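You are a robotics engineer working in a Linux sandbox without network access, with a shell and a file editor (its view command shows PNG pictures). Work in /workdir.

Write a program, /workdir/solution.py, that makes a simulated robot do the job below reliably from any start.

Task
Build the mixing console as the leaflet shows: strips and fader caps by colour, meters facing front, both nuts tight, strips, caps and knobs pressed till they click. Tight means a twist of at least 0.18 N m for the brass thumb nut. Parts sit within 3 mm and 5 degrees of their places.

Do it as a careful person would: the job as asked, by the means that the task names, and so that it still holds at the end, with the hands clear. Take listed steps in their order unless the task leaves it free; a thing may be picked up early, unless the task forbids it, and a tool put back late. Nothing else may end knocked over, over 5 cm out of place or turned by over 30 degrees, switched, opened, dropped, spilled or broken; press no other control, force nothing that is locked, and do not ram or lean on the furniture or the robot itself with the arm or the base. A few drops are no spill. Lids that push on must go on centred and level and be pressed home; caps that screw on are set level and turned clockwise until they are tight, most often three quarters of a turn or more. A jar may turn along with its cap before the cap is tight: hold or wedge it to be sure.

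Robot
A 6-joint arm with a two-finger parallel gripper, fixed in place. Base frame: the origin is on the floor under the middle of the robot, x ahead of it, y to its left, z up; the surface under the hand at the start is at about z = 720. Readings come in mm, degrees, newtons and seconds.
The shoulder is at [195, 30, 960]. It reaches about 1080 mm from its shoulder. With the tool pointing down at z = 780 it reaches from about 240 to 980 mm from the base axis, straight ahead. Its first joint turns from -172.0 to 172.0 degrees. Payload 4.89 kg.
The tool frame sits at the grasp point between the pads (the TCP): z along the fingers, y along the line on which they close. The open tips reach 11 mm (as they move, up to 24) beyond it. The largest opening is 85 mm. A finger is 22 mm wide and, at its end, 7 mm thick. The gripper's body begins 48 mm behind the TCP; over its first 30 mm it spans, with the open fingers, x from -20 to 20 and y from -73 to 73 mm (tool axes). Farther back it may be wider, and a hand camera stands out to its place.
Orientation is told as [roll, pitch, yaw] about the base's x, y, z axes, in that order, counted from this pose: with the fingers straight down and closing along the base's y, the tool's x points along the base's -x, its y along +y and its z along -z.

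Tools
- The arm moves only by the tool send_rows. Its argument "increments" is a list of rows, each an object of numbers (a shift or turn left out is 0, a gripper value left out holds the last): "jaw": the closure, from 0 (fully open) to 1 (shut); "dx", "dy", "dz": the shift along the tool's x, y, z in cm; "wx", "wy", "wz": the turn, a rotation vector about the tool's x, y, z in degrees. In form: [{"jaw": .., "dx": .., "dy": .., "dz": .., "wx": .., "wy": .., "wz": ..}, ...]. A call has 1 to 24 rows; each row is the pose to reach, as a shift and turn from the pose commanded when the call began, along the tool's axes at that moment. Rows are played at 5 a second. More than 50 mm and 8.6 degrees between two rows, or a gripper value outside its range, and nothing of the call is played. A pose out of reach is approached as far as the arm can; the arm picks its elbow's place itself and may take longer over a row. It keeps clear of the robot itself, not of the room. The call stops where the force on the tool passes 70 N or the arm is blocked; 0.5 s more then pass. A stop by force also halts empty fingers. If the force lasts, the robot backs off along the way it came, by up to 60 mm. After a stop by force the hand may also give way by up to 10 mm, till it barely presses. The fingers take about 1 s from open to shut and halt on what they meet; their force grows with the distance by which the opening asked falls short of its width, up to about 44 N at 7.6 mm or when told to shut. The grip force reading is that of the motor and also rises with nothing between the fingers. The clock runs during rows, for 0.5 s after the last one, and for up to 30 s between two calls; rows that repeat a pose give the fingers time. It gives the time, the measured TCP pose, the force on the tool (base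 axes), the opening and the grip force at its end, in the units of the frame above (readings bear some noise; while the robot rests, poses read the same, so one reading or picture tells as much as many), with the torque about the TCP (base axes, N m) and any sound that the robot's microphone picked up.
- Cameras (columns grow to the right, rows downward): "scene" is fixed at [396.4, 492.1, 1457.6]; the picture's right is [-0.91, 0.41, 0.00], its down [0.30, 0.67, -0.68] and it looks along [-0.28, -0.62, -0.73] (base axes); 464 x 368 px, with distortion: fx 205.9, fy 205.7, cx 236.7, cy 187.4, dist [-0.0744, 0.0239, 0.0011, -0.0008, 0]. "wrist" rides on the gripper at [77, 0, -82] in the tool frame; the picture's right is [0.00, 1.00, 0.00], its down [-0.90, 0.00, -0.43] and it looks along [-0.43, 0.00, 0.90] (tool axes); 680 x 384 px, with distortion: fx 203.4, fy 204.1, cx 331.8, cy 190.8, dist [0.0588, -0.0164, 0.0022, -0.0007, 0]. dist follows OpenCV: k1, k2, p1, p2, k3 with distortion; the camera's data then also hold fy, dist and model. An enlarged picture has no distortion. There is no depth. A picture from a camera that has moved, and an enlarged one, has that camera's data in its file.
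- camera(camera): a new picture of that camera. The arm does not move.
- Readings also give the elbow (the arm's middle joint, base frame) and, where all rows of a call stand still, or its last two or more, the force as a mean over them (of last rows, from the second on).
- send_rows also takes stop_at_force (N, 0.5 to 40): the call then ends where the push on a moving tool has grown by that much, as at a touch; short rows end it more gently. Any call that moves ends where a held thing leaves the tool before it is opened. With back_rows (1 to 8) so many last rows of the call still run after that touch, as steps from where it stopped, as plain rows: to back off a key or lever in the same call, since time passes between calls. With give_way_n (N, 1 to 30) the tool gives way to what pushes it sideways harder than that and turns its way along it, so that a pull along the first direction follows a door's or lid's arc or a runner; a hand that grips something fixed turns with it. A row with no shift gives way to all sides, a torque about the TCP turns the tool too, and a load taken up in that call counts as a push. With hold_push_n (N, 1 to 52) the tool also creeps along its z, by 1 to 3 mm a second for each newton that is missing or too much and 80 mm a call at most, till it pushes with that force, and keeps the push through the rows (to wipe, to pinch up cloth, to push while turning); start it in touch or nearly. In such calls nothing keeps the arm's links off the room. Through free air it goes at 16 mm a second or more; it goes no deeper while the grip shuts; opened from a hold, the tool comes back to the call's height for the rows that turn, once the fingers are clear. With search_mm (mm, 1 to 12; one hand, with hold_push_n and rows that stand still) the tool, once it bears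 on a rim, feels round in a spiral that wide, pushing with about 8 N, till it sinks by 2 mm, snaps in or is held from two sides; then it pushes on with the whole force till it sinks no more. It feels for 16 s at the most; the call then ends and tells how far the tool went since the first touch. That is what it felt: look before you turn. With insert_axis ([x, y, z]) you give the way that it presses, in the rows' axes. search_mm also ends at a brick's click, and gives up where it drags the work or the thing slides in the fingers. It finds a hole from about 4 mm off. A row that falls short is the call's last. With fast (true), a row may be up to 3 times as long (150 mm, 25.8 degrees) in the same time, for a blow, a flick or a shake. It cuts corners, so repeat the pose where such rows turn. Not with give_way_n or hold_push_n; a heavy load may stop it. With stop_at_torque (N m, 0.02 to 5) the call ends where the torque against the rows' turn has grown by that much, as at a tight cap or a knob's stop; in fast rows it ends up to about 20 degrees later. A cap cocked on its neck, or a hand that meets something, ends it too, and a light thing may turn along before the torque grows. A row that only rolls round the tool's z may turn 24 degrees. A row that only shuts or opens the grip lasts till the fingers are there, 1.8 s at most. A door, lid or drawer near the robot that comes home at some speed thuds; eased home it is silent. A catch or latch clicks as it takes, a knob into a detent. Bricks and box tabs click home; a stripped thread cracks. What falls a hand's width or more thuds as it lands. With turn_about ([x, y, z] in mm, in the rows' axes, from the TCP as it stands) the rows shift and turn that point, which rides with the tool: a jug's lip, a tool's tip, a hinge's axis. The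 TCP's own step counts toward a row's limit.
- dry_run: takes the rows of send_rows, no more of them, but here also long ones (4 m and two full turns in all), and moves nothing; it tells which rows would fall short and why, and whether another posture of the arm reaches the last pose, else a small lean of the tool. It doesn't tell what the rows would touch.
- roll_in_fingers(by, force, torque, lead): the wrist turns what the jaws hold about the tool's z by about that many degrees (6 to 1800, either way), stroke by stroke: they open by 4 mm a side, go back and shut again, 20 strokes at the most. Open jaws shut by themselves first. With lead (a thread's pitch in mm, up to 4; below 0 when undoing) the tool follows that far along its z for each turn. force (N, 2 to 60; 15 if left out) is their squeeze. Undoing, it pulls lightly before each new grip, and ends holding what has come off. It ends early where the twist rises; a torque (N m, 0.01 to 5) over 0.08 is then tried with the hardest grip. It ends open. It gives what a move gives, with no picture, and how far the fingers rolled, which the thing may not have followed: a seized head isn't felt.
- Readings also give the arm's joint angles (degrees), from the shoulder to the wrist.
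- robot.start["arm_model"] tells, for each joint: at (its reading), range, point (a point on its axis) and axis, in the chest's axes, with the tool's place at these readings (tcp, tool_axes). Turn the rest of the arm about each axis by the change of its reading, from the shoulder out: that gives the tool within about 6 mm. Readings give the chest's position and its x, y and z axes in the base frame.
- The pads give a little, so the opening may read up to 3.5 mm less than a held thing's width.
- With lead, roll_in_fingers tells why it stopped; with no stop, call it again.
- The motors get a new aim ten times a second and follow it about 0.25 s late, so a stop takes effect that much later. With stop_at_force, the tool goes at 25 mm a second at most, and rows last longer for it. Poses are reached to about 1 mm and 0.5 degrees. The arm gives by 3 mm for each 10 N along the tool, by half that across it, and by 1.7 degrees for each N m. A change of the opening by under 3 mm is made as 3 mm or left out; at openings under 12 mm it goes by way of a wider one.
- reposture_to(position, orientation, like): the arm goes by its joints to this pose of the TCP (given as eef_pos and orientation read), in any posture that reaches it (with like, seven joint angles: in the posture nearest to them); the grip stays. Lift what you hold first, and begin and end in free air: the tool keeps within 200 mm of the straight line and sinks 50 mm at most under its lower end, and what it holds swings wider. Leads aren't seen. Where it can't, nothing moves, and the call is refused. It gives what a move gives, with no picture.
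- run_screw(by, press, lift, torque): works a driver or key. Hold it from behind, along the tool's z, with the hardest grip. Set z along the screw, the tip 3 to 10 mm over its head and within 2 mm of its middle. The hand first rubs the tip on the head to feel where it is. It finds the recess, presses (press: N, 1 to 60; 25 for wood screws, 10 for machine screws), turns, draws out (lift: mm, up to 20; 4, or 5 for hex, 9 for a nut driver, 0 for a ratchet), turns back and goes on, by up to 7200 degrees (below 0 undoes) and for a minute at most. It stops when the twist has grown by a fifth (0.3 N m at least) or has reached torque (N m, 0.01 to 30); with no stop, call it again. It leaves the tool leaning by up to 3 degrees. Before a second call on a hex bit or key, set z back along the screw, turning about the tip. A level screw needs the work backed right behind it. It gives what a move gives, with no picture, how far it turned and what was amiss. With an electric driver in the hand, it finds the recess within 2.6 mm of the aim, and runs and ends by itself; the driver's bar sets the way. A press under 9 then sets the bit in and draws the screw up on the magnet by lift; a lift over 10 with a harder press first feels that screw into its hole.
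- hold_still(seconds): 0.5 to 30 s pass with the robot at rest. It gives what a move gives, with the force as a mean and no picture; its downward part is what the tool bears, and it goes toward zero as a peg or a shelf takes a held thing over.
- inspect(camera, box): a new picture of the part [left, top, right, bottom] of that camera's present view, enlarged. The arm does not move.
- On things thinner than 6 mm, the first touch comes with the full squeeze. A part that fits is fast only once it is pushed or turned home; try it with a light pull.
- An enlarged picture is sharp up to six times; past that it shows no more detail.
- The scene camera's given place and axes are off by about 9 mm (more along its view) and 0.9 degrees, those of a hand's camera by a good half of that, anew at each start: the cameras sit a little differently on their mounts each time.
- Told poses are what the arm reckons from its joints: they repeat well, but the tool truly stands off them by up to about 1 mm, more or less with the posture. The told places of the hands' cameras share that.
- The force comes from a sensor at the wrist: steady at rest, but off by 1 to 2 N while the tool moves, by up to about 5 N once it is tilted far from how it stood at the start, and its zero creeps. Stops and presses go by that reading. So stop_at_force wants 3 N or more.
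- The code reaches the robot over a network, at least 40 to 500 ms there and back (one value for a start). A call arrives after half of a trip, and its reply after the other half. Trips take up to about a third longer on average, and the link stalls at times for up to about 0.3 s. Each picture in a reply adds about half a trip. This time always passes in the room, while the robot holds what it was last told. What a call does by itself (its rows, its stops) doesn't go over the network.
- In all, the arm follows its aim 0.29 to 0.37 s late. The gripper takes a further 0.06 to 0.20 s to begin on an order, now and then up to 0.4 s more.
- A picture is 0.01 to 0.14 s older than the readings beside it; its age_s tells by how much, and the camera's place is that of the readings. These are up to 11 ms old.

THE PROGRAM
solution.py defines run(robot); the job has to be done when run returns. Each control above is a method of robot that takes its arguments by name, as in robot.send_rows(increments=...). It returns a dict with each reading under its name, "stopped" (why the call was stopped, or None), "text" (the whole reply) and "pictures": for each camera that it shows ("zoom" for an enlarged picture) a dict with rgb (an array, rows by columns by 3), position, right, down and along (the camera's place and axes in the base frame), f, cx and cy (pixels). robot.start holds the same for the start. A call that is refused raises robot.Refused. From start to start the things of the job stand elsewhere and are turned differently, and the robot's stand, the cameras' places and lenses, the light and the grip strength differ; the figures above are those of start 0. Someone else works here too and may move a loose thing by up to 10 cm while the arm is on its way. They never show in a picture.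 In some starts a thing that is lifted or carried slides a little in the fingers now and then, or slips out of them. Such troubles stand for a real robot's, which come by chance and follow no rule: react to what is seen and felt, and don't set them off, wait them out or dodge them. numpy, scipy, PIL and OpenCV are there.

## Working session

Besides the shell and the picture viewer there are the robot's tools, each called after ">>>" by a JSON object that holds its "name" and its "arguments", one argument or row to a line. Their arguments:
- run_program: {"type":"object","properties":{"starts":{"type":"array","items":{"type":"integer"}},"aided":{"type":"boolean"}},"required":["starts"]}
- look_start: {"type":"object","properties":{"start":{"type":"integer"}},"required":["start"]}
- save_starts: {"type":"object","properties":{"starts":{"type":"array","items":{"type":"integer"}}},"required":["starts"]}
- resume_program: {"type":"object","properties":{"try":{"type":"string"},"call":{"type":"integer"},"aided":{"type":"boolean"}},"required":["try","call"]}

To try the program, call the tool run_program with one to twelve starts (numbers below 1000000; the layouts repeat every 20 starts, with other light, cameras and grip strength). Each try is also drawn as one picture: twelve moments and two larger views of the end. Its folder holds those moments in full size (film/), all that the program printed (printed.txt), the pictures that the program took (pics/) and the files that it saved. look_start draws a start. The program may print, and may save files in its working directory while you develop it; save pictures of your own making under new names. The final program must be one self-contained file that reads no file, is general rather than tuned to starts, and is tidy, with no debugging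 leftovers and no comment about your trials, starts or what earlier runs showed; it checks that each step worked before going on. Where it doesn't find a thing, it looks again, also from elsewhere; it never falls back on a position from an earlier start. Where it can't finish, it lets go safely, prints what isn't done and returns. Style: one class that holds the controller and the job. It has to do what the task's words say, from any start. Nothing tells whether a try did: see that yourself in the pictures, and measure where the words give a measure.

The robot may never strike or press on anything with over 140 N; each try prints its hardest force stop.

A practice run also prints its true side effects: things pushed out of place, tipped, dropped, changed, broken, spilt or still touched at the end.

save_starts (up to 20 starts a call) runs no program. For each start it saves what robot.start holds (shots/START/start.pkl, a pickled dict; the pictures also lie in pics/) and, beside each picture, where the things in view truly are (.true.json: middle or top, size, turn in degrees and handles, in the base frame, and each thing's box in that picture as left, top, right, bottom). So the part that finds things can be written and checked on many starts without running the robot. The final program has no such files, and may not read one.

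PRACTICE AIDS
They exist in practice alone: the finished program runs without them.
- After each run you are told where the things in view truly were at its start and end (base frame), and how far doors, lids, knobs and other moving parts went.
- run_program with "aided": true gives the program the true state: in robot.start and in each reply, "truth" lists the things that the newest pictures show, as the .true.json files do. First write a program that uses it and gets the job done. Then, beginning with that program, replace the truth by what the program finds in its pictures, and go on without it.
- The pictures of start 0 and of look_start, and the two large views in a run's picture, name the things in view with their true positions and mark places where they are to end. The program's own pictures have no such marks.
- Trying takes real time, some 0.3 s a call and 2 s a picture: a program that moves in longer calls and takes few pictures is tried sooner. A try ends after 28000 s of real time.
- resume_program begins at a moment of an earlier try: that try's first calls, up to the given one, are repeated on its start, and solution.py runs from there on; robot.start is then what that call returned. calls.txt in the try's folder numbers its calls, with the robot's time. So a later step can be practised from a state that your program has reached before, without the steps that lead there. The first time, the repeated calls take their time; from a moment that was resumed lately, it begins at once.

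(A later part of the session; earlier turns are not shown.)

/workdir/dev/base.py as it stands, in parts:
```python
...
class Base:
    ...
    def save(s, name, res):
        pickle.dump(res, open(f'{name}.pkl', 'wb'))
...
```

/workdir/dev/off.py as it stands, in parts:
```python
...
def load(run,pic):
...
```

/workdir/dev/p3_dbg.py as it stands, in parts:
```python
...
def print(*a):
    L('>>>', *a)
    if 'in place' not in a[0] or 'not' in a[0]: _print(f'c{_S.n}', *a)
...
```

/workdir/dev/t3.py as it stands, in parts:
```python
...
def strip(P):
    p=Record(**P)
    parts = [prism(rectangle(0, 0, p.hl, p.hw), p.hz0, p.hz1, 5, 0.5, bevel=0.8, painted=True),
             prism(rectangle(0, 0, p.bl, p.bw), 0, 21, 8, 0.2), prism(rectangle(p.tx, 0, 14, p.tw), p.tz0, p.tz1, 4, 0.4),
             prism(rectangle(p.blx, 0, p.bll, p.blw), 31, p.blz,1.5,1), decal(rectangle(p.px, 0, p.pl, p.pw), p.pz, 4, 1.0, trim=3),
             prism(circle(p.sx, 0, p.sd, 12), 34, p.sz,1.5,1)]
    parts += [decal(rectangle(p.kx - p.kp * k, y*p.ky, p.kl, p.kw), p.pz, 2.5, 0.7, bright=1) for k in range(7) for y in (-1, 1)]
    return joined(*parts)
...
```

```bash
cd /workdir; sed -n 1,330p dev/p2_job.py
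```

```text
# ---------------------------------------------------------------- the kit

def grips(width, tips, yaws, offsets=(0,), cost=0.0, middle=0.0):
    """Ways to hold a part across a width, with the fingertips at a height over its foot."""
    return [Record(width=width, cost=cost + 0.6 * abs(along),
                   pose=shift(middle) @ turn(z=yaw) @ shift(along, 0, tips + tip_depth(width)) @ DOWN)
            for yaw in yaws for along in offsets]


def kit():
    """The kinds of parts. period is the turn after which one looks the same, twin a pose that looks much like it,
    spins the turns in which it may be seated (with a cost), and entry the height at which it meets its place."""
    around = range(0, 360, 30)
    return {
        'strip': Record(shape=strip_model(False), period=360, twin=shift(-40) @ turn(z=180), spins={0: 0}, entry=20,
                        push=26, grips=grips(32, 25.2, (0, 180), (0, 12, -12, 24, -24, 36, -36))),
        'bridge': Record(shape=bridge_model(), period=360, twin=turn(z=180), spins={0: 0}, entry=21,
                         push=8, grips=grips(30, 24, (90, -90), (0, 10, -10, 20, -20), middle=1)),
        'nut': Record(shape=nut_model(), period=0, twin=None, spins=dict.fromkeys(around, 0), entry=16,
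                      push=6, grips=grips(28, 5.5, around)),
        'cap': Record(shape=cap_model(), period=180, twin=None, spins={0: 0, 180: 0}, entry=9, push=18,
                      grips=grips(14, 3.5, (0, 180), (0, 5, -5)) + grips(22, 3.5, (90, -90), (0, 5, -5), 12)),
        'knob': Record(shape=knob_model(), period=0, twin=None, spins={a: 40 * (a > 0) for a in around}, entry=11,
                       push=20, grips=grips(16, 3.5, around)),
    }


def steps_of(labels):
    """The leaflet's steps for the bays' colours; each is a list of parts, whose order is free."""
    kinds = kit()

    def part(name, kind, seat, colour=None, host=None, shape=None):
        return Record(name=name, sort=kind, kind=kinds[kind], shape=shape or kinds[kind].shape, colour=colour,
                      host=host, seat=shift(*seat), pose=None, last=None, seated=None, done=False, setbacks=0)

    strips = [part(f'{colour} strip', 'strip', bay, colour, shape=strip_model(colour != 'white'))
              for colour, bay in zip(labels, BAYS)]
    return [strips, [part('meter bridge', 'bridge', BRIDGE_SEAT)],
            [part(f'{side} nut', 'nut', stud) for side, stud in zip(('left', 'right'), STUDS)],
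            [part(f'{strip.colour} fader cap', 'cap', BLADE, strip.colour, strip) for strip in strips],
            [part(f'knob of the {strip.name}', 'knob', SHAFT, None, strip) for strip in strips
             if strip.colour != 'white']]


# ---------------------------------------------------------------- the job

class ConsoleBuilder:
    """Drives the arm, keeps track of where the things are and builds the console.

    A setback is raised as a RuntimeError; the part is then looked for anew and tried again.
    """
    TRIES = 8
    SEEN = 0.6                              # the agreement of edges from which a thing counts as seen
    WRIST = 168.0                           # how far the last joint is turned at the most
    LOOK_REACH = 850.0

    def __init__(self, robot):
        self.robot = robot
        self.heard = ''
        self.note(robot.start)
        self.aim = self.tool                # the pose that the arm was last told
        arm, chest = robot.start['arm_model'], shift(*robot.start['chest position'])
        chest[:3, :3] = np.transpose(robot.start['chest axes'])
        self.pillar = put(chest, arm['point'][0])[:2]
        self.side_step = (np.array(arm['tcp']) - arm['point'][0]) @ arm['axis'][1]
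        self.mount_error = np.eye(4)
        self.lens = view_of(robot.start['pictures']['wrist'], self.mount_error)
        self.mount = inv(self.tool) @ self.lens.told
        self.white = np.full(3, 220.0)
        self.frame_shape = frame_model()
        self.frame = None
        self.floor = TABLE + BOARD
        self.steps, self.parts = [], []
        self.vacated = []                   # the points at which a part has gone missing
        self.held = None                    # the part in the fingers, its grip and its pose in the tool's axes

    # ------------------------------------------------------------ the arm

    def note(self, reply):
        self.tool = shift(*reply['eef_pos'])
        self.tool[:3, :3] = Rotation.from_euler('xyz', reply['orientation'], degrees=True).as_matrix() @ DOWN[:3, :3]
        self.gap = reply['finger_gap']
        self.heard += ''.join(line for line in reply['text'].splitlines() if line.startswith('heard'))
        return reply

    def send(self, rows, **options):
        reply = self.note(self.robot.send_rows(increments=rows, **options))
        if self.held and ('left the tool' in reply['text'] or self.gap < self.held.grip.width - 5):
            self.aim = self.tool
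            self.lose(self.held.part, self.tool)
            self.held = None
            raise RuntimeError('it slipped out of the fingers')
        return reply

    def swing(self, pose):
        """The heading at which the hand's last joint stands at zero when the hand is at this place."""
        x, y = pose[:2, 3] - self.pillar
        return np.degrees(np.arctan2(y, x) - np.arcsin(min(self.side_step / np.hypot(x, y), 1.0)))

    def wrist_at(self, pose):
        return wrap(heading(pose @ DOWN) - self.swing(pose))

    def way(self, start, goal, pace):
        """Poses along a straight line, turning the way that the last joint allows."""
        yaws = [self.swing(pose) + self.wrist_at(pose) for pose in (start, goal)]
        tilts = [six_of(turn(z=-yaw) @ pose @ DOWN)[3:] for yaw, pose in zip(yaws, (start, goal))]
        one, other = (np.r_[pose[:3, 3], yaw, tilt] for pose, yaw, tilt in zip((start, goal), yaws, tilts))
        change = other - one
        count = int(max(np.linalg.norm(change[:3]) / pace, (abs(change[3]) + np.linalg.norm(change[4:])) / 8)) + 1
        return [shift(*at[:3]) @ turn(z=at[3]) @ turn(*at[4:]) @ DOWN for at in np.linspace(one, other, count + 1)[1:]]

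    def move(self, goal, gap=None, pace=40.0, touch=None):
        """Goes straight to a pose, by pace mm a row. Returns False if a touch of that force ended it."""
        poses = self.way(self.aim, goal, pace)
        options = {'stop_at_force': touch} if touch else {}
        jaw = {} if gap is None else {'jaw': float(np.clip(1 - gap / 85, 0, 1))}
        for first in range(0, len(poses), 20):
            leg = poses[first:first + 20]
            sixes = [six_of(inv(self.aim) @ pose) / [10, 10, 10, 1, 1, 1] for pose in (*leg, leg[-1])]
            reply = self.send([dict(zip(('dx', 'dy', 'dz', 'wx', 'wy', 'wz'), map(float, six)), **jaw)
                               for six in sixes], **options)
            if reply['stopped'] or 'out of reach' in reply['text']:
                self.aim = self.tool
                if touch and reply['stopped']:
                    return False
                raise RuntimeError(f"the arm fell short ({reply['stopped'] or 'out of reach'})")
            self.aim = leg[-1]
        if not touch:
            lag = six_of(inv(self.aim) @ self.tool)
            self.aim = self.aim @ step(lag * (0.35 if np.abs(lag).max() < 0.8 else 1.0))
        return True

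    def rise(self, height):
        """Draws the hand straight back, out of any touch."""
        count = int(height / 15) + 1
        self.send([{'dz': -height / 10 * min(k / count, 1)} for k in range(1, count + 2)])
        self.aim = self.tool

    def jaws(self, gap):
        self.send([{'jaw': float(np.clip(1 - gap / 85, 0, 1))}])

    def press(self, force, rows=5, **options):
        self.send([{'dz': 0.0}] * rows, hold_push_n=force, **options)
        self.aim = self.tool

    def safe_height(self, poses, gap, margin=12.0):
        """The lowest height of the TCP at which the hand and its load clear everything along these poses."""
        solids = list(finger_model(gap).solids)
        if self.held:
            solids += solids_at(self.held.pose, self.held.part.shape)
        poses, obstacles = [at_height(pose, 0) for pose in poses], self.obstacles()
        sweeps = [footprint(np.vstack([put(pose, solid.corners) for pose in poses])) for solid in solids]
        return margin + max(max((other.high for other in obstacles if gap_between(sweep, other, margin) < margin),
                                default=self.floor) - sweep.low for sweep in sweeps)

    def travel(self, goal, gap=None):
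        """Goes to a pose over the top of whatever is in the way."""
        height = self.safe_height([self.aim, *self.way(self.aim, goal, 100)], max(self.gap, gap or 0))
        if not self.held:
            height = max(height, self.floor + 110)
        if self.aim[2, 3] < height - 3:
            self.move(at_height(self.aim, height), pace=25)
        self.move(at_height(goal, max(height, goal[2, 3])), gap)
        if goal[2, 3] < height:
            if not self.move(goal, pace=5, touch=8) if self.held else not self.move(goal, pace=25):
                raise RuntimeError('something stood in the way')

    # ------------------------------------------------------------ the things

    def standing(self, but=None):
        carried = self.held and self.held.part
        return [part for part in self.parts if part.pose is not None and part is not but and part is not carried]

    def solids(self, but=None):
        solids = [] if self.frame is None else solids_at(self.frame, self.frame_shape)
        return solids + [solid for part in self.standing(but) for solid in solids_at(part.pose, part.shape)]

    def obstacles(self, but=None):
        return [footprint(solid.corners) for solid in self.solids(but)]

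    def hand_solids(self, but=None):
        solids = solids_at(self.tool, finger_model(self.gap))
        if self.held and self.held.part is not but:
            solids += solids_at(self.tool @ self.held.pose, self.held.part.shape)
        return solids

    def screens(self, part):
        return self.hand_solids(part) + self.solids(part)

    def set_frame(self, pose):
        self.frame = pose
        for part in self.parts:
            if part.seated is not None:
                part.pose = pose @ part.seated

    def seat_of(self, part):
        return (part.host.pose if part.host else self.frame) @ part.seat

    def lose(self, part, near=None):
        part.last = part.pose if near is None else near
        part.pose, part.seated, part.done = None, None, False
        self.vacated = [point for point in self.vacated if np.linalg.norm(point - part.last[:3, 3]) > 60]
        self.vacated.append(part.last[:3, 3])

    # ------------------------------------------------------------ seeing

    def snap(self, points, margin=10.0):
        """An enlarged picture of the hand camera that holds these points as far as it can."""
        pixels, grain = project(self.lens, np.asarray(points), self.tool @ self.mount @ self.mount_error)
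        size, spare = self.lens.size, margin / np.median(grain)
        low, high = np.clip(pixels.min(0) - spare, 0, size), np.clip(pixels.max(0) + spare, 0, size)
        extent = size * np.clip(((high - low) / size).max(), 1 / 6, 1)
        corner = np.clip((low + high - extent) / 2, 0, size - extent)
        reply = self.robot.inspect(camera='wrist', box=[int(round(v)) for v in (*corner, *(corner + extent))])
        return view_of(reply['pictures']['zoom'], self.mount_error)

    def bring_camera(self, point, distance, yaw, tilt):
        """Brings the hand camera over a point."""
        hand = turn(z=yaw) @ turn(y=tilt) @ DOWN
        eye = np.asarray(point) - distance * put(hand, (-0.2, 0, 0.98))
        hand[:3, 3] = eye - put(hand, self.mount[:3, 3])
        out = hand[:2, 3] - self.pillar
        hand[:2, 3] -= unit(out) * max(np.linalg.norm(out) - self.LOOK_REACH, 0)
        self.travel(hand, None if self.held else 85)

    def snap_patch(self, pose, long, wide):
        return self.snap(put(pose, np.c_[rectangle(0, 0, long, wide), np.zeros(4)]), 0)

    def console_shape(self):
        return joined(self.frame_shape, *(placed(part.seated, part.shape) for part in self.parts
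                                          if part.seated is not None))

    def search_frame(self, view, centre, half):
        """The frame's pose in a view, wherever it stands near the centre, or None."""
        shape, screens = self.console_shape(), self.hand_solids()
        found = [fit([view], shape, guess, (8, 8, 15, 0, 0, 4), screens, reaches=(8, 5, 3, 2, 1))
                 for guess in likely_poses(view, shape, self.floor, centre, half, 360, 4)]
        pose, quality = max(found, key=lambda pair: pair[1], default=(None, 0))
        return pose if quality > 0.7 and share_shown(view, shape, pose) > 0.9 else None

    def find_frame(self):
        places = [(560, -150), (560, 200), (560, -500), (780, -150), (350, -350), (350, 350)]
        for x, y in places if self.frame is None else [self.frame[:2, 3], *places]:
            self.bring_camera((x, y, self.floor), 420, 0, 9)
            pose = self.search_frame(self.snap_patch(shift(x, y, self.floor), 440, 760), (x, y), 380)
            if pose is not None:
                return self.set_frame(pose)
        raise RuntimeError('the console frame is not to be seen')

    def calibrate_camera(self):
        """Measures how the hand camera sits on its mount, from views of the frame, and reads the bays' labels."""
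        views, poses, error = [], [], 0.0
        for x, y, yaw, tilt in ((0, 0, 0, 12), (0, 180, 0, 9), (0, 0, -50, 5), (0, 0, -110, -8), (0, 0, 0, -20),
                                (0, 0, 110, 10), (0, 0, 60, -8), (0, -180, 0, 9)):
            self.bring_camera(put(self.frame, (x, y, 25)), 250, heading(self.frame) + yaw, tilt)
            view = self.snap(corners_of(self.frame_shape, self.frame), 5)
            pose, quality = fit([view], self.frame_shape, self.frame, (20, 20, 20, 3, 3, 5), self.hand_solids(),
                                reaches=(10, 7, 4, 2.5, 1.5, 0.8))
            if quality > 0.7:
                views.append(view)
                poses.append(pose)
                self.mount_error, self.frame, error = calibrate(views, self.frame_shape, poses)
        if len(views) < 7 or error > 0.6:
            self.mount_error = np.eye(4)
            raise RuntimeError('the views of the console frame do not agree')
        self.floor = self.frame[2, 3]
        labels = [paint_of(views[0], spots((LABEL_X - 4, LABEL_X + 4), (y - 13, y - 12, y + 12, y + 13), DECK),
                           poses[0]) for _, y, _ in BAYS]
        self.white = max((np.median(samples, 0) for samples in labels if len(samples)), key=np.min)
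        colours = [colour_of(samples, self.white) for samples in labels]
        if set(colours) != set(COLOURS):
            raise RuntimeError('the labels cannot be read')
        return colours

    def settle(self, view, part, guess):
        """The pose of a loose part near a guess, how well it agrees, and the share of it that shows."""
        screens, kind = self.screens(part), part.kind
        best = None
        for start in [guess] if kind.twin is None else [guess, guess @ kind.twin]:
            pose, quality = fit([view], part.shape, start, (4, 4, 0, 0, 0, 6 * (kind.period > 0)), screens)
            share = share_shown(view, part.shape, pose, screens)
            found = Record(pose=pose, quality=quality, share=share, evidence=share * (quality - 0.55),
                           colour=colour_of(paint_of(view, part.shape, pose, screens), self.white))
            if best is None or (quality > 0.55 and found.evidence > best.evidence):
                best = found
        if part.sort == 'knob':
            best.pose = shift(*best.pose[:3, 3]) @ turn(z=pointer_of(view, best.pose))
        return best

    def check_loose(self, view, target=None):
        """Updates the loose parts that a view shows, and forgets those that are no longer there."""
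        loose = [part for part in self.standing() if part.seated is None]
        for part in loose:
            if part is not target and share_shown(view, part.shape, part.pose, self.screens(part)) < 0.7:
                continue
            found = self.settle(view, part, part.pose)
            if found.quality < 0.5:
                self.lose(part)
                continue
            part.pose = found.pose
            if part is target and part.colour not in (None, found.colour):
                owners = [other for other in loose if other.sort == part.sort and other.colour == found.colour]
                self.lose(part)
                for owner in owners:
                    part.pose, owner.pose = owner.pose, found.pose
                return

    def overlaps(self, part, pose):
        """Whether a part at this pose would be in the same space as a thing that is known."""
        raised = solids_at(pose @ shift(z=3), part.shape)
        return clearance(raised, self.obstacles(part), 0.0) < -3

    def seek_lost(self, view, centre, half, floor):
        """Looks in a view for the parts whose places are not known, and at each find again, enlarged."""
        for sort in dict.fromkeys(part.sort for part in self.parts):
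            lost = [part for part in self.parts if part.sort == sort and part.pose is None]
            if not lost:
                continue
            kind = lost[0].kind
            count = 4 + 2 * sum(part.sort == sort for part in self.parts)
            founds = [self.settle(view, lost[0], guess)
                      for guess in likely_poses(view, kind.shape, floor, centre, half, kind.period, count)]
            for found in sorted(founds, key=lambda found: -found.evidence):
                if not lost or found.quality < 0.45 or found.share < 0.5 or self.overlaps(lost[0], found.pose):
                    continue
                found = self.settle(self.snap(corners_of(kind.shape, found.pose), 12), lost[0], found.pose)
                owners = [part for part in lost if part.colour in (None, found.colour)]
                if owners and found.quality > 0.68:
```

```bash
cd /workdir; sed -n 330,640p dev/p2_job.py
```

```text
                if owners and found.quality > 0.68:
                    owners[0].pose = found.pose
                    lost = [part for part in lost if part.pose is None]

    def survey(self, point, yaw=0.0, tilt=9.0):
        """Looks at the surroundings of a point, with the hand staying over the board."""
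        x, y, _ = put(inv(self.frame), (*point[:2], self.floor))
        over = put(self.frame, (np.clip(x, -150, 100), np.clip(y, -330, 330), 15))
        self.bring_camera(over, 290, heading(self.frame) + yaw, tilt)
        view = self.snap_patch(self.frame @ shift(x, y, 15), 270, 400)
        self.check_loose(view)
        self.seek_lost(view, point, 240, self.floor)

    def find(self, part):
        """Looks where things have gone missing, then farther and from other sides till this part's place is known."""
        while self.vacated:
            self.survey(self.vacated.pop())
        places = [put(self.frame, (x, y, 0)) for x in (30, -120) for y in (290, -290, 0)]
        places.sort(key=lambda point: 0 if part.last is None else np.linalg.norm(point - part.last[:3, 3]))
        for (yaw, tilt), point in product(((0, 9), (25, -8), (-25, 16)), places):
            if part.pose is None:
                self.survey(point, yaw, tilt)
        if part.pose is None:
            raise RuntimeError('it is not to be seen')

    def see_held(self, views):
        """Measures how the held part lies in the fingers."""
        held = self.held
        shape, screens = held.part.shape, self.screens(held.part)
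        pivot = self.tool @ shift(z=tip_depth(held.grip.width) - 4)
        expected = self.tool @ held.pose
        pose, quality = fit(views, shape, expected, (0.8, 0.4, 0.3, 0.2, 0.4, 0.3), screens, pivot=pivot)
        if quality < 0.75 or apart(pose, expected)[0] > 1.2:
            for x, z, pitch in product((0, -4, 4), (0, 4), (0, -7, 7)):
                start = pivot @ shift(x, 0, z) @ turn(y=pitch) @ inv(pivot) @ expected
                other, better = fit(views, shape, start, (4, 0.4, 4, 0.3, 8, 0.3), screens, pivot=pivot)
                if better > quality + 0.05:
                    pose, quality = other, better
        if quality < 0.5:
            raise RuntimeError('it is not seen in the fingers')
        held.pose = inv(self.tool) @ pose

    def see_frame(self, views, pivot):
        """Measures the frame's pose, by itself and by the parts on it."""
        loose = [solid for part in self.standing() if part.seated is None for solid in solids_at(part.pose, part.shape)]
        shape, screens = self.console_shape(), self.hand_solids() + loose
        frame, quality = fit(views, shape, self.frame, (3, 3, 0.4, 0, 0, 1), screens, pivot=pivot)
        for x, y in ((0, 0), (4, 0), (-4, 0), (0, 4), (0, -4)):
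            if quality < 0.7:
                other, better = fit(views, shape, shift(x, y) @ self.frame, (6, 6, 0.4, 0, 0, 2), screens,
                                    reaches=(5, 3, 1.5, 1.0, 0.7), pivot=pivot)
                if better > quality:
                    frame, quality = other, better
        if quality > 0.55:
            self.set_frame(frame)
        return quality > 0.55

    def see_place(self, views, part):
        """Measures where the place of a part is."""
        pivot = shift(*self.seat_of(part)[:3, 3])
        if not self.see_frame(views, pivot):
            return False
        if part.host:
            pose, quality = fit(views, part.host.shape, part.host.pose, (1, 1, 0.3, 0, 0, 0.5),
                                self.screens(part.host), reaches=(1.2, 0.7), pivot=pivot)
            if quality > self.SEEN:
                part.host.pose = pose
        return True

    # ------------------------------------------------------------ handling

    def plan(self, part):
        """The best way to take a part and to seat it, or None if its neighbours leave the fingers no room."""
        seat = self.seat_of(part)
        obstacles = self.obstacles(part)
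        here, there = ([other for other in obstacles if np.linalg.norm(other.middle - pose[:2, 3]) < other.radius + 120]
                       for pose in (part.pose, seat))
        plans = []
        for grip in part.kind.grips:
            hand = part.pose @ grip.pose
            if abs(self.wrist_at(hand)) > self.WRIST:
                continue
            for spare, cost in ((10, 0), (4, 10)):
                room = clearance(solids_at(hand, finger_model(grip.width + spare)), here, 3.0)
                if room > 0.5:
                    break
            else:
                continue
            cost += grip.cost - 5 * room + 0.03 * abs(wrap(heading(hand @ DOWN)))
            for spin, extra in part.kind.spins.items():
                final = seat @ turn(z=spin) @ grip.pose
                room = clearance(solids_at(final, finger_model(grip.width + 4)), there, 2.0)
                if room > 0 and abs(self.wrist_at(final)) < self.WRIST:
                    extra += 0.1 * abs(wrap(heading(final @ DOWN) - heading(self.frame))) - 10 * room
                    plans.append(Record(grip=grip, opening=grip.width + spare, spin=spin, cost=cost + extra))
        return min(plans, key=lambda plan: plan.cost, default=None)

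    def approach(self, part):
        """Hovers over a part and looks at it from there, till it is seen to lie where the plan has it."""
        for _ in range(6):
            self.find(part)
            plan = self.plan(part)
            if plan is None:
                raise RuntimeError('there is no room for the fingers')
            expected = part.pose
            hand = expected @ plan.grip.pose
            self.travel(at_height(hand, self.safe_height([hand], plan.opening, 9.0)), plan.opening)
            self.check_loose(self.snap(corners_of(part.shape, expected), 30), part)
            if part.pose is not None and np.all(np.array(apart(part.pose, expected)) < (3, 8)):
                return plan
        raise RuntimeError('it does not stay in its place')

    def pick(self, part):
        plan = self.approach(part)
        if not self.move(part.pose @ plan.grip.pose, pace=3, touch=5):
            raise RuntimeError('the fingers met something')
        self.jaws(0)
        if abs(self.gap - plan.grip.width) > 2.5:
            self.jaws(plan.opening)
            raise RuntimeError('the fingers did not close on it')
        seen, pose = inv(self.tool) @ part.pose, inv(plan.grip.pose)
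        pose[[0, 2], 3] = seen[[0, 2], 3]
        self.held = Record(part=part, grip=plan.grip, pose=pose, spin=plan.spin)

    def goal(self, height=0.0):
        """The pose of the hand at which the held part is at this height over its seat."""
        held = self.held
        return self.seat_of(held.part) @ shift(z=height) @ turn(z=held.spin) @ inv(held.pose)

    def height(self):
        """How far the held part is over its seat."""
        return (inv(self.seat_of(self.held.part)) @ self.tool @ self.held.pose)[2, 3]

    def line_up(self):
        """Holds the part over its place and measures the two against each other."""
        part = self.held.part
        for _ in range(3):
            self.travel(self.goal(part.kind.entry + 14))
            before = self.goal()
            corners = corners_of(part.shape, self.tool @ self.held.pose)
            views = [self.snap(np.vstack([corners, self.seat_of(part)[:3, 3]]), 35)]
            if part.sort == 'bridge':
                hole = min(put(self.frame, STUDS), key=lambda stud: np.linalg.norm(stud - views[0].pose[:3, 3]))
                views.append(self.snap([hole, hole + (part.kind.entry + 14) * Z], 35))
            self.see_held(views)
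            if not self.see_place(views, part):
                self.find_frame()
            elif np.all(np.array(apart(before, self.goal())) < (3, 2.5)):
                return
        raise RuntimeError('it cannot be lined up with its place')

    def enter(self, feel):
        """Lowers the held part into or onto its place. If it stands on a rim, it may feel round for the way in."""
        entry = self.held.part.kind.entry
        self.move(self.goal(entry + 3), pace=6)
        self.move(self.goal(-1), pace=1.5, touch=4)
        if feel and self.height() > 0.6 * entry:
            self.press(10, search_mm=3)
        return self.height() < 0.6 * entry

    def push_home(self):
        """Presses the held part till it clicks; the bridge only has to lie on its seat."""
        part = self.held.part
        if part.sort == 'bridge':
            self.press(part.kind.push)
            home = self.height() < 1.5
        else:
            for force in (part.kind.push, part.kind.push + 10):
                self.press(force, 6)
                if 'snap' in self.heard:
                    break
            home = 'snap' in self.heard
        self.press(2)
        if not home and part.sort != 'bridge':
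            home = not self.move(self.aim @ shift(z=-4), pace=0.5, touch=4)
        if home:
            self.let_go()
        return home

    def screw_on(self):
        """Turns the held nut down its thread till it is tight."""
        self.press(self.held.part.kind.push)
        if self.height() > THREAD + 1.5:
            return False
        self.held = None
        for _ in range(6):
            reply = self.note(self.robot.roll_in_fingers(by=1800, force=15, torque=0.25, lead=1.0))
            self.aim = self.tool
            if 'rose to the torque' in reply['text']:
                return True
        raise RuntimeError('it does not get tight')

    def let_go(self):
        width, self.held = self.held.grip.width, None
        self.jaws(width + 4)

    def sits(self, part, view):
        """Whether a view shows a part in its place; if so, its pose on the frame is noted."""
        seat, period = self.seat_of(part), part.kind.period
        place = seat @ turn(z=heading(part.pose) - heading(seat)) if period < 360 else seat
        pose, quality = fit([view], part.shape, place, (1, 1, 0, 0, 0, 1.5 * (period > 0)), self.screens(part))
        if quality < 0.5 or np.any(np.array(apart(pose, place)) > (2.2, 3.5)):
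            return False
        part.pose, part.seated = pose, inv(self.frame) @ pose
        return True

    def review(self, parts):
        """Looks at the console from above, and from other sides if need be. Parts not seen in place count as lost."""
        unseen = list(parts)
        for yaw, tilt in ((0, 10), (60, -5), (-60, 0)):
            self.bring_camera(put(self.frame, (0, 0, 45)), 220, heading(self.frame) + yaw, tilt)
            view = self.snap_patch(self.frame @ shift(z=45), 200, 280)
            if not self.see_frame([view], shift(*self.frame[:3, 3])):
                self.find_frame()
                continue
            unseen = [part for part in unseen if not self.sits(part, view)]
            if not unseen:
                return
        for part in unseen:
            self.lose(part)

    def assemble(self, part):
        self.pick(part)
        for attempt in range(4):
            self.line_up()
            self.heard = ''
            seated = inv(self.frame) @ self.seat_of(part) @ turn(z=self.held.spin)
            if self.enter(attempt > 0) and (self.screw_on() if part.sort == 'nut' else self.push_home()):
                break
            self.rise(part.kind.entry + 10 - self.height())
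        else:
            raise RuntimeError('it does not go into its place')
        part.seated, part.pose = seated, self.frame @ seated
        self.rise(30)
        if part.sort == 'bridge' or not self.sits(part, self.snap(corners_of(part.shape, part.pose), 25)):
            self.review([part])
        if part.seated is None:
            raise RuntimeError('it is not seen in its place')
        part.done = True

    def recover(self, part):
        """Gets the hand clear and empty after a setback."""
        self.rise(35)
        if self.held:
            hand = part.pose @ inv(self.held.pose)
            self.travel(shift(z=8) @ hand)
            self.move(shift(z=-6) @ hand, pace=1.5, touch=4)
            self.let_go()
            self.rise(35)

    def get_bearings(self):
        """Finds the frame, reads its labels and looks over the parts on either side of it."""
        for attempt in range(3):
            try:
                self.find_frame()
                self.steps = steps_of(self.calibrate_camera())
                break
            except RuntimeError as setback:
                print(f'console frame: {setback}')
        else:
            raise RuntimeError('the console frame cannot be measured')
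        self.parts = [part for parts in self.steps for part in parts]
        for side in (-290, 290):
            self.survey(put(self.frame, (30, side, 0)))

    def work(self):
        """Goes through the steps in their order; within one, a part that gave trouble waits for the others."""
        while True:
            waiting = next((waiting for parts in self.steps
                            if (waiting := [part for part in parts if not part.done])), None)
            if waiting is None:
                return
            part = min(waiting, key=lambda part: part.setbacks)
            if part.setbacks >= self.TRIES:
                raise RuntimeError(f'the {part.name} was tried too often')
            try:
                self.assemble(part)
                print(f'{part.name}: in place')
                if len(waiting) == 1:
                    self.review([part for part in self.parts if part.done])
            except (RuntimeError, self.robot.Refused) as setback:
                print(f'{part.name}: {setback}')
                part.setbacks += 1
                self.recover(part)

    def build(self):
        try:
            self.get_bearings()
            self.work()
        except (RuntimeError, self.robot.Refused) as trouble:
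            print(f'stopped: {trouble}')
        self.rise(60)
        undone = [part.name for part in self.parts if not part.done] if self.parts else ['everything']
        print(f'not done: {", ".join(undone)}' if undone else 'the console is built')


def run(robot):
    ConsoleBuilder(robot).build()
```

```bash
cd /workdir; cat dev/p3_dbg.py; cat dev/off.py; cat dev/ed.py; cat dev/mont.py; nproc; free -g
```

```text
# ======== development only ========
import pickle as _pk, time as _tm, traceback as _tb
np.set_printoptions(precision=2, suppress=True, linewidth=200)
_B = ConsoleBuilder
_log = open('log.txt', 'w')
_S = Record(n=0, b=None, truth=[], clock=0, t0=_tm.time())
_print = print
def L(*a):
    _print(f'[{_S.clock:6.1f} c{_S.n}]', *a, file=_log, flush=True)
def print(*a):
    L('>>>', *a)
    if 'in place' not in a[0] or 'not' in a[0]: _print(f'c{_S.n}', *a)
def _s(T): return None if T is None else np.r_[T[:3, 3], six_of(turn(z=-heading(T)) @ T)[3:5], heading(T)].round(2).tolist()
_STD = ('clock', 'eef_pos', 'orientation', 'contact_force', 'wrist_torque', 'finger_gap', 'gripper_force', 'joint angles', 'elbow', 'joints allow', 'chest', 'mean force')
_known = []
def _truth(t):
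    for o in (t if isinstance(t, list) else t.get('things', [])):
        if 'yaw' not in o: continue
        v = np.r_[o['centre'], o['yaw'] / 2, o['tilt'] / 2]
        if not any(n == o['name'] and np.abs(v - w).max() < 3 for n, w in _known):
            _known.append((o['name'], v)); L('TRUE', o['name'], o['centre'], 'yaw', wrap(o['yaw'] + 90), 'tilt', o['tilt'], o['foot_top_z'])
class _Robot:
    def __init__(s, r): s._r = r; s.start = r.start; s.Refused = r.Refused; s.pics = 0
    def __getattr__(s, k):
        f = getattr(s._r, k)
        def g(**kw):
            r = f(**kw); _S.n += 1
            if r.get('truth'): _S.truth = r['truth']; _truth(r['truth'])
            if 'eef_pos' in r:
                _S.clock = r['clock']; ex = ' | '.join(l for l in r['text'].split('\n') if l and not l.startswith(_STD))
                L('  ', k, {a: b for a, b in kw.items() if a != 'increments'} or '', r['eef_pos'], r['orientation'], 'F', r['contact_force'], 'g', r['finger_gap'], ex[:230])
            else:
                s.pics += 1; L('  ', k, 'pic', s.pics, kw.get('box'))
            return r
        return g
_fit = fit
def fit(views, shape, pose, freedom, *a, **k):
    p, q = _fit(views, shape, pose, freedom, *a, **k); _S.q = q; _S.qs = getattr(_S, 'qs', [])[-30:] + [round(q, 2)]
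    return p, q
def _wrap(name, after):
    f = getattr(_B, name)
    def g(s, *a, **k):
        _S.qs = []; pre = Record(held=s.held and s.held.pose.copy(), frame=s.frame, poses={p.name: p.pose for p in s.parts})
        r = None
        try:
            r = f(s, *a, **k); return r
        finally:
            try: after(s, pre, r, *a)
            except Exception as e: L('dbg', name, repr(e))
    setattr(_B, name, g)
def _changes(tag):
    def f(s, pre, r, *a):
        for p in s.parts:
            o = pre.poses[p.name]
            if p.pose is not o and (o is None or p.pose is None or len(a) > 1 and a[1] is p or apart(o, p.pose)[0] > 1): L(tag, p.name, _s(o), '->', _s(p.pose))
        L(tag, 'q', _S.qs)
    return f
_wrap('check_loose', _changes('check')); _wrap('seek_lost', _changes('seek'))
_wrap('find_frame', lambda s, pre, r: L('frame', _s(s.frame), _S.qs))
_wrap('calibrate_camera', lambda s, pre, r: L('calib', six_of(s.mount_error), _s(s.frame), r, s.white, _S.qs))
_wrap('see_held', lambda s, pre, r, v: L('HELD', s.held.part.name, six_of(s.held.pose @ inv(pre.held))[3:], (s.held.pose - pre.held)[:3, 3], _S.qs))
_wrap('see_place', lambda s, pre, r, v, p: L('PLACE', p.name, 'frame', _s(s.frame), 'seat', _s(s.seat_of(p)), 'nominal', _s(s.frame @ (p.host.seat if p.host else np.eye(4)) @ p.seat), _S.qs))
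_wrap('plan', lambda s, pre, r, p: L('plan', p.name, r and (r.grip.width, _s(p.pose @ r.grip.pose @ DOWN), r.opening, r.spin, round(r.cost, 1))))
_wrap('press', lambda s, pre, r, *a: s.held and L('pressed', a, 'height', round(s.height(), 2), 'off', six_of(inv(s.goal()) @ s.tool)))
_wrap('enter', lambda s, pre, r, *a: s.held and L('ENTER', s.held.part.name, r, a, 'height', round(s.height(), 2), 'off', six_of(inv(s.goal()) @ s.tool)))
def _conf(s, pre, r, p, v): L('SITS', r, p.name, _s(inv(s.seat_of(p)) @ _S.p), _S.qs)
_fit2 = fit
def fit(*a, **k):
    r = _fit2(*a, **k); _S.p = r[0]; return r
_wrap('sits', _conf)
_wrap('see_frame', lambda s, pre, r, *a: L('see_frame', _s(s.frame), _S.qs))
_mv = _B.move
def _mv2(s, goal, *a, **k):
    r = _mv(s, goal, *a, **k)
    if s.held: L('      landed', r, (s.tool - goal)[:3, 3], six_of(inv(goal) @ s.tool)[3:])
    return r
_B.move = _mv2
_snap = _B.snap
def _snap2(s, *a, **k):
    v = _snap(s, *a, **k)
    _pk.dump(dict(pic=s.robot.pics, rgb=v.rgb.astype(np.uint8), told=v.told, pose=v.pose, f=v.f, centre=v.centre, tool=s.tool, gap=s.gap, frame=s.frame, floor=s.floor, white=s.white,
                  parts={p.name: (p.pose, p.seated) for p in s.parts}, held=s.held and (s.held.part.name, s.held.pose)), open(f'v{s.robot.pics:03d}.pkl', 'wb'))
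    return v
_B.snap = _snap2
_run = run
def run(robot):
    try: _run(_Robot(robot))
    except BaseException: L(_tb.format_exc()); _print(_tb.format_exc()[-900:])
    _print('clock', _S.clock, 'calls', _S.n, 'cpu', round(_tm.process_time()), 'real', round(_tm.time() - _S.t0))
import sys, pickle, glob, types
src=open('/workdir/dev/p1_geo.py').read()+open('/workdir/dev/p2_job.py').read()
exec(compile(src,'sol','exec'),globals())
sys.path.insert(0,'/workdir/dev')
from mont import montage
np.set_printoptions(precision=2,suppress=True,linewidth=200)
_start=pickle.load(open('/workdir/shots/0/start.pkl','rb'))
def S6(T): return None if T is None else np.r_[T[:3,3], six_of(turn(z=-heading(T))@T)[3:5], heading(T)].round(2).tolist()
def load(run,pic):
    d=pickle.load(open(glob.glob(f'/workdir/runs/{run}*/v{pic:03d}.pkl')[0],'rb'))
    b=ConsoleBuilder(types.SimpleNamespace(start=_start))
    b.tool=b.aim=d['tool']; b.gap=d['gap']; b.frame=d['frame']; b.floor=d['floor']; b.white=d['white']; b.mount_error=inv(d['told'])@d['pose']
    if d['parts']:
        b.steps=steps_of(['red','yellow','green','blue','white']); b.parts=[p for s in b.steps for p in s]
        for p in b.parts: p.pose,p.seated=d['parts'][p.name]
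    b.P={p.name:p for p in b.parts}
    if d['held']:
        p=b.P[d['held'][0]]; g=min(p.kind.grips,key=lambda g:sum(apart(inv(g.pose),d['held'][1])))
        b.held=Record(part=p,pose=d['held'][1],grip=g,spin=0,slid=False)
    rgb=d['rgb'].astype(np.float32)
    v=Record(rgb=rgb,tone=np.sqrt(rgb+8),told=d['told'],pose=d['pose'],blurred={},f=d['f'],dist=None,centre=d['centre'],size=np.array(rgb.shape[1::-1]))
    return b,v
def draw(view,items=(),k=2):
    im=cv2.resize((255*(view.rgb/255)**.7).astype(np.uint8),None,fx=k,fy=k,interpolation=cv2.INTER_CUBIC)
    for shape,pose,screens in items:
        e=showing(view,shape,pose,screens)
        if len(e):
            f=match(view,e,pose,.8); px=project(view,put(pose,e[:,:3]))[0]
            for p,m,s,g in zip(px,f.miss,f.sure,f.grain):
                cv2.circle(im,tuple(int(round(((a+.5)*k-.5)*16)) for a in p),26,(0,255,255) if s>.3 and abs(m)<max(.4,.7*g) else (255,0,255) if s>.3 else (255,128,0),-1,cv2.LINE_AA,4)
    return im
def sheet(ims,cols=2,out='/tmp/a.png',k=1.1):
    montage([cv2.resize(i,None,fx=k/2,fy=k/2,interpolation=cv2.INTER_AREA) for i in ims],cols,out,w=int(680*k),h=int(385*k))
def everything(b,v):
    it=[(p.shape,p.pose,b.screens(p)) for p in b.standing()]
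    if b.frame is not None: it.append((b.frame_shape,b.frame,b.hand_solids()+[s for p in b.standing() for s in solids_at(p.pose,p.shape)]))
    if b.held: it.append((b.held.part.shape,b.tool@b.held.pose,b.screens(b.held.part)))
    return it
if __name__=='__main__':
    raw=sys.argv[1]=='raw'; a=sys.argv[1+raw:]; ims=[]
    for n in a[1:]:
        b,v=load(a[0],int(n)); ims.append(draw(v,() if raw else everything(b,v)))
    sheet(ims,2 if len(ims)<7 else 3,k=1.1 if len(ims)<7 else .8)
def sub(path, *pairs):
    s=open(path).read()
    for a,b in zip(pairs[::2],pairs[1::2]):
        assert s.count(a)==1,(s.count(a),a)
        s=s.replace(a,b)
    open(path,'w').write(s)
def method(name,new,path='/workdir/dev/p2_job.py'):
    """replace the method/function `name` by new text"""
    import re
    s=open(path).read()
    m=re.search(r'^( *)def '+name+r'\(.*?(?=\n\n+ {0,4}(?:def |# -----|class |@)|\Z)',s,re.S|re.M)
    ind=len(m.group(1)); start=m.start()
    e=re.search(r'\n\n+ {0,%d}(?:def |# -----|class |@)'%ind,s[start:])
    end=start+e.start() if e else len(s)
    open(path,'w').write(s[:start]+new.strip('\n')+s[end:]+('' if e else '\n'))
P1,P2,P3='/workdir/dev/p1_geo.py','/workdir/dev/p2_job.py','/workdir/dev/p3_dbg.py'
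import sys, pickle, cv2, numpy as np
def load(d, n):
    r = pickle.load(open(f'{d}/{n}.pkl', 'rb')); return list(r['pictures'].values())[0]
def montage(ims, cols, out, flip=True, w=680, h=385):
    T = []
    for im in ims:
        if flip: im = im[::-1, ::-1]
        k = min(w / im.shape[1], h / im.shape[0]); im = cv2.resize(np.ascontiguousarray(im), None, fx=k, fy=k, interpolation=cv2.INTER_CUBIC)
        c = np.zeros((h, w, 3), np.uint8); c[:im.shape[0], :im.shape[1]] = im[:h, :w]; T.append(c)
    while len(T) % cols: T.append(np.zeros((h, w, 3), np.uint8))
    cv2.imwrite(out, np.vstack([np.hstack(T[i:i + cols]) for i in range(0, len(T), cols)])[..., ::-1])
if __name__ == '__main__':
    d, cols, out = sys.argv[1], int(sys.argv[2]), sys.argv[3]
    montage([load(d, n)['rgb'] for n in sys.argv[4:]], cols, out)
2
               total        used        free      shared  buff/cache   available
Mem:               3           0           2           0           0           3
Swap:              0           0           0
```

```bash
cd /workdir; for r in runs/016_start2* runs/017_*; do echo "== $r"; grep -E "left the tool|>>>" $r/log.txt | grep -v "in place" | cut -c1-220 | head -8; grep HELD $r/log.txt | awk '{print}' | python3 -c "
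import sys,re
for l in sys.stdin:
    m=re.findall(r'\[([^\]]*)\]',l)
    try:
        a=[float(x) for x in m[1].split()]; t=[float(x) for x in m[2].split()]
    except Exception as e: continue
    if max(map(abs,a))>1.5 or max(map(abs,t))>1.0: print('   slide',l.strip()[:200])
"; done
```

```text
== runs/016_start21
[ 139.3 c65]    send_rows  [551.2, 123.9, 867.8] [0.0, 0.0, -0.9] F [-0.1, -0.2, 0.0] g 0.0 stopped in row 4: the held thing left the tool; the commanded pose is now the measured one
[ 139.3 c65] >>> green strip: it slipped out of the fingers
== runs/016_start22
[ 142.8 c84] >>> blue strip: it does not go home
== runs/016_start23
   slide [ 789.1 c270] HELD knob of the yellow strip [-0.03 -0.03 -0.  ] [-1.16 -0.05  0.01] [0.89]
== runs/016_start24
== runs/016_start25
== runs/016_start26
[ 128.9 c76]    send_rows  [590.7, 15.8, 866.9] [0.2, 0.1, 0.9] F [0.3, 0.6, -0.3] g 0.0 stopped in row 4: the held thing left the tool; the commanded pose is now the measured one
[ 128.9 c76] >>> blue strip: it slipped out of the fingers
   slide [ 765.6 c274] HELD knob of the red strip [-0.   -0.13 -0.  ] [-1.32  0.62 -0.02] [0.9, 0.92, 0.92, 0.92, 0.35, 0.27, 0.36, 0.92, 0.92, 0.6, 0.92, 0.92, 0.92, 0.27, 0.26, 0.35, 0.33, 0.32, 0.32]
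   slide [ 800.4 c292] HELD knob of the yellow strip [-0.01 -0.1  -0.  ] [-1.34  0.39 -0.17] [0.88, 0.91, 0.63, 0.91, 0.41, 0.29, 0.39, 0.92, 0.92, 0.63, 0.92, 0.92, 0.92, 0.41, 0.29, 0.4, 0.35, 0.35, 0.34]
== runs/017_start24
[ 858.8 c340] >>> the console is built
== runs/017_start25
[ 870.7 c349] >>> the console is built
   slide [ 211.9 c142] HELD meter bridge [-0.23  0.44 -0.19] [-0.39 -0.13 -1.04] [0.71, 0.75, 0.5, 0.58, 0.76, 0.32, 0.77, 0.7, 0.69, 0.74, 0.49, 0.69, 0.74, 0.56, 0.69, 0.57, 0.76, 0.7, 0.73]
   slide [ 759.8 c282] HELD knob of the red strip [-0.01 -0.23 -0.  ] [-1.43  0.35 -0.2 ] [0.85, 0.88, 0.62, 0.89, 0.38, 0.26, 0.35, 0.89, 0.89, 0.58, 0.89, 0.89, 0.89, 0.36, 0.31, 0.36, 0.34, 0.33, 0.33]
== runs/017_start27
[ 804.8 c336] >>> the console is built
   slide [ 743.1 c293] HELD knob of the yellow strip [-0. -0.  0.] [-1.86  0.19 -0.19] [0.9, 0.9, 0.66, 0.9, 0.38, 0.27, 0.38, 0.9, 0.91, 0.9, 0.9, 0.9, 0.9, 0.27, 0.3, 0.4, 0.3, 0.29, 0.33]
== runs/017_start28
[ 881.6 c336] >>> the console is built
== runs/017_start29
[ 934.8 c336] >>> the console is built
== runs/017_start30
[ 629.0 c196]    send_rows  [630.2, -204.2, 845.5] [-0.1, 0.2, -3.9] F [-0.2, -0.5, -0.2] g 0.0 stopped in row 7: the held thing left the tool; the commanded pose is now the measured one
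[ 629.0 c196] >>> red fader cap: it slipped out of the fingers
[ 639.1 c204] >>> yellow fader cap: the fingers met something
[ 766.8 c292] >>> red fader cap: the arm fell short (out of reach)
[ 773.9 c297] >>> yellow fader cap: the fingers met something
[ 826.0 c334] >>> red fader cap: the arm fell short (out of reach)
[ 833.1 c339] >>> yellow fader cap: the fingers met something
[ 885.3 c378] >>> red fader cap: the arm fell short (out of reach)
== runs/017_start31
[  80.5 c63]    send_rows  [664.6, -173.3, 867.6] [0.0, 0.0, 0.3] F [-0.1, 0.5, 0.3] g 0.0 stopped in row 5: the held thing left the tool; the commanded pose is now the measured one
[  80.5 c63] >>> yellow strip: it slipped out of the fingers
[ 237.4 c156] >>> yellow strip: the arm fell short (out of reach)
[ 318.5 c205] >>> yellow strip: the arm fell short (out of reach)
[ 392.6 c251] >>> yellow strip: the arm fell short (out of reach)
[ 467.6 c298] >>> yellow strip: the arm fell short (out of reach)
[ 549.3 c343] >>> yellow strip: the arm fell short (out of reach)
[ 630.2 c390] >>> yellow strip: the arm fell short (out of reach)
== runs/017_start32
[ 861.8 c352] >>> the console is built
== runs/017_start33
[ 751.2 c270]    send_rows  [475.2, -559.3, 847.3] [0.1, 0.0, 100.8] F [-0.6, -0.3, -1.0] g 0.0 stopped in row 4: the held thing left the tool; the commanded pose is now the measured one
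[ 751.2 c270] >>> knob of the red strip: it slipped out of the fingers
[ 901.6 c365] >>> knob of the red strip: it is not to be seen
[ 960.6 c405] >>> knob of the red strip: it is not to be seen
[1019.5 c446] >>> knob of the red strip: it is not to be seen
[1078.3 c486] >>> knob of the red strip: it is not to be seen
[1137.5 c527] >>> knob of the red strip: it is not to be seen
[1196.3 c568] >>> knob of the red strip: it is not to be seen
== runs/017_start34
[ 921.4 c340] >>> the console is built
== runs/017_start35
[ 863.0 c344] >>> the console is built
== runs/017_start36
[ 172.1 c108]    send_rows  [642.6, 14.1, 867.4] [0.1, -0.1, 0.1] F [0.1, 0.9, 0.3] g 0.0 stopped in row 4: the held thing left the tool; the commanded pose is now the measured one
[ 172.1 c108] >>> blue strip: it slipped out of the fingers
[ 227.8 c142]    send_rows  [643.1, 10.3, 866.5] [0.0, 0.1, -3.8] F [0.4, 0.2, -0.3] g 0.0 stopped in row 4: the held thing left the tool; the commanded pose is now the measured one
[ 227.8 c142] >>> blue strip: it slipped out of the fingers
[ 280.5 c172]    send_rows  [704.1, -260.6, 867.7] [-0.1, 0.0, 89.9] F [0.1, 0.6, 0.1] g 0.0 stopped in row 7: the held thing left the tool; the commanded pose is now the measured one
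[ 280.5 c172] >>> meter bridge: it slipped out of the fingers
[ 345.5 c204] >>> meter bridge: the arm fell short (out of reach)
[ 409.1 c237] >>> meter bridge: the arm fell short (out of reach)
   slide [  68.7 c48] HELD red strip [-0.05  0.12  0.07] [ 0.57 -1.31  0.07] [0.95, 0.95, 0.94, 0.95, 0.94, 0.95, 0.94, 0.38, 0.26, 0.41, 0.94, 0.94, 0.39, 0.4, 0.33, 0.4, 0.41, 0.44, 0.31]
   slide [ 108.5 c72] HELD yellow strip [-0.    0.08  0.06] [-0.01 -1.13 -0.02] [0.96]
   slide [ 146.5 c94] HELD green strip [-0.07 -0.04 -0.03] [ 0.09 -1.19 -0.07] [0.94]
   slide [ 247.7 c155] HELD blue strip [-0.04 -0.01  0.01] [-0.38 -1.16 -0.09] [0.94, 0.95, 0.95, 0.95, 0.94, 0.26, 0.95, 0.37, 0.95, 0.28, 0.95, 0.94, 0.93, 0.38, 0.23, 0.36, 0.42, 0.45, 0.31]
```

```bash
cd /workdir; python3 -c "
import pickle,numpy as np
np.set_printoptions(precision=2,suppress=True)
s=pickle.load(open('shots/0/start.pkl','rb'))
a=s['arm_model']
for k,v in a.items(): print(k, np.array(v) if not isinstance(v,str) else v)
print(s['text'][:1500])
"; ls runs/017_start36 | head; ls runs/017_start36/film; python3 -c "
from PIL import Image; import glob
for f in sorted(glob.glob('/workdir/runs/017_start36/film/*'))[:3]: print(f, Image.open(f).size)"
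```

```text
at [-77.55   4.25   0.    94.55  98.82  90.   -77.56]
range [[-170.  170.]
 [ -95.  112.]
 [   0.    0.]
 [   2.  164.]
 [ -66.  273.]
 [-170.  170.]
 [-175.  175.]]
point [[  60.     0.     0. ]
 [ 194.8   29.7    0. ]
 [ 194.8   29.7    0. ]
 [  73.6  -29.3  423.8]
 [ 157.1 -407.5  363.8]
 [ 281.2 -380.1  363.8]
 [ 302.7 -477.8  263.9]]
axis [[ 0.    0.    1.  ]
 [ 0.98  0.22  0.  ]
 [ 0.    0.    0.  ]
 [ 0.98  0.22  0.  ]
 [-0.98 -0.22  0.  ]
 [-0.22  0.98 -0.  ]
 [ 0.   -0.   -1.  ]]
slides [False False False False False False False]
tcp [ 302.7 -477.9  121.8]
tool_axes [[-1. -0.  0.]
 [-0.  1. -0.]
 [ 0. -0. -1.]]
clock: 0.0
eef_pos: [302.8, -477.9, 1081.9]
orientation: [0.0, 0.0, 0.0]
contact_force: [0.0, 0.0, 0.0]
wrist_torque: [0.0, 0.0, 0.0]
finger_gap: 85.1
gripper_force: 0.1
joint angles: [-77.6, 4.3, 0.0, 94.6, 98.8, 90.0, -77.6]
elbow: [74.0, -29.0, 1384.1]
chest position: [0.0, 0.1, 960.0]
chest axes: [[1.0, 0.0, 0.0], [0.0, 1.0, 0.0], [0.0, 0.0, 1.0]]
calls.txt
film
film.png
log.txt
pics
printed.txt
solution.py
v001.pkl
v002.pkl
v003.pkl
00_0s.png
01_40s.png
02_63s.png
03_98s.png
04_124s.png
05_174s.png
06_216s.png
07_306s.png
08_381s.png
09_530s.png
10_623s.png
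11_728s.png
/workdir/runs/017_start36/film/00_0s.png (640, 400)
/workdir/runs/017_start36/film/01_40s.png (640, 400)
/workdir/runs/017_start36/film/02_63s.png (640, 400)
```

```bash
cd /workdir; python3 -c "
from PIL import Image; import glob
fs=sorted(glob.glob('/workdir/runs/017_start36/film/*')); print(fs[-3:])
W=Image.new('RGB',(1280,800))
for i,k in enumerate((0,4,5,7)): W.paste(Image.open(fs[k]),((i%2)*640,(i//2)*400))
W.save('/tmp/a.png')"
```

```text
['/workdir/runs/017_start36/film/09_530s.png', '/workdir/runs/017_start36/film/10_623s.png', '/workdir/runs/017_start36/film/11_728s.png']
```

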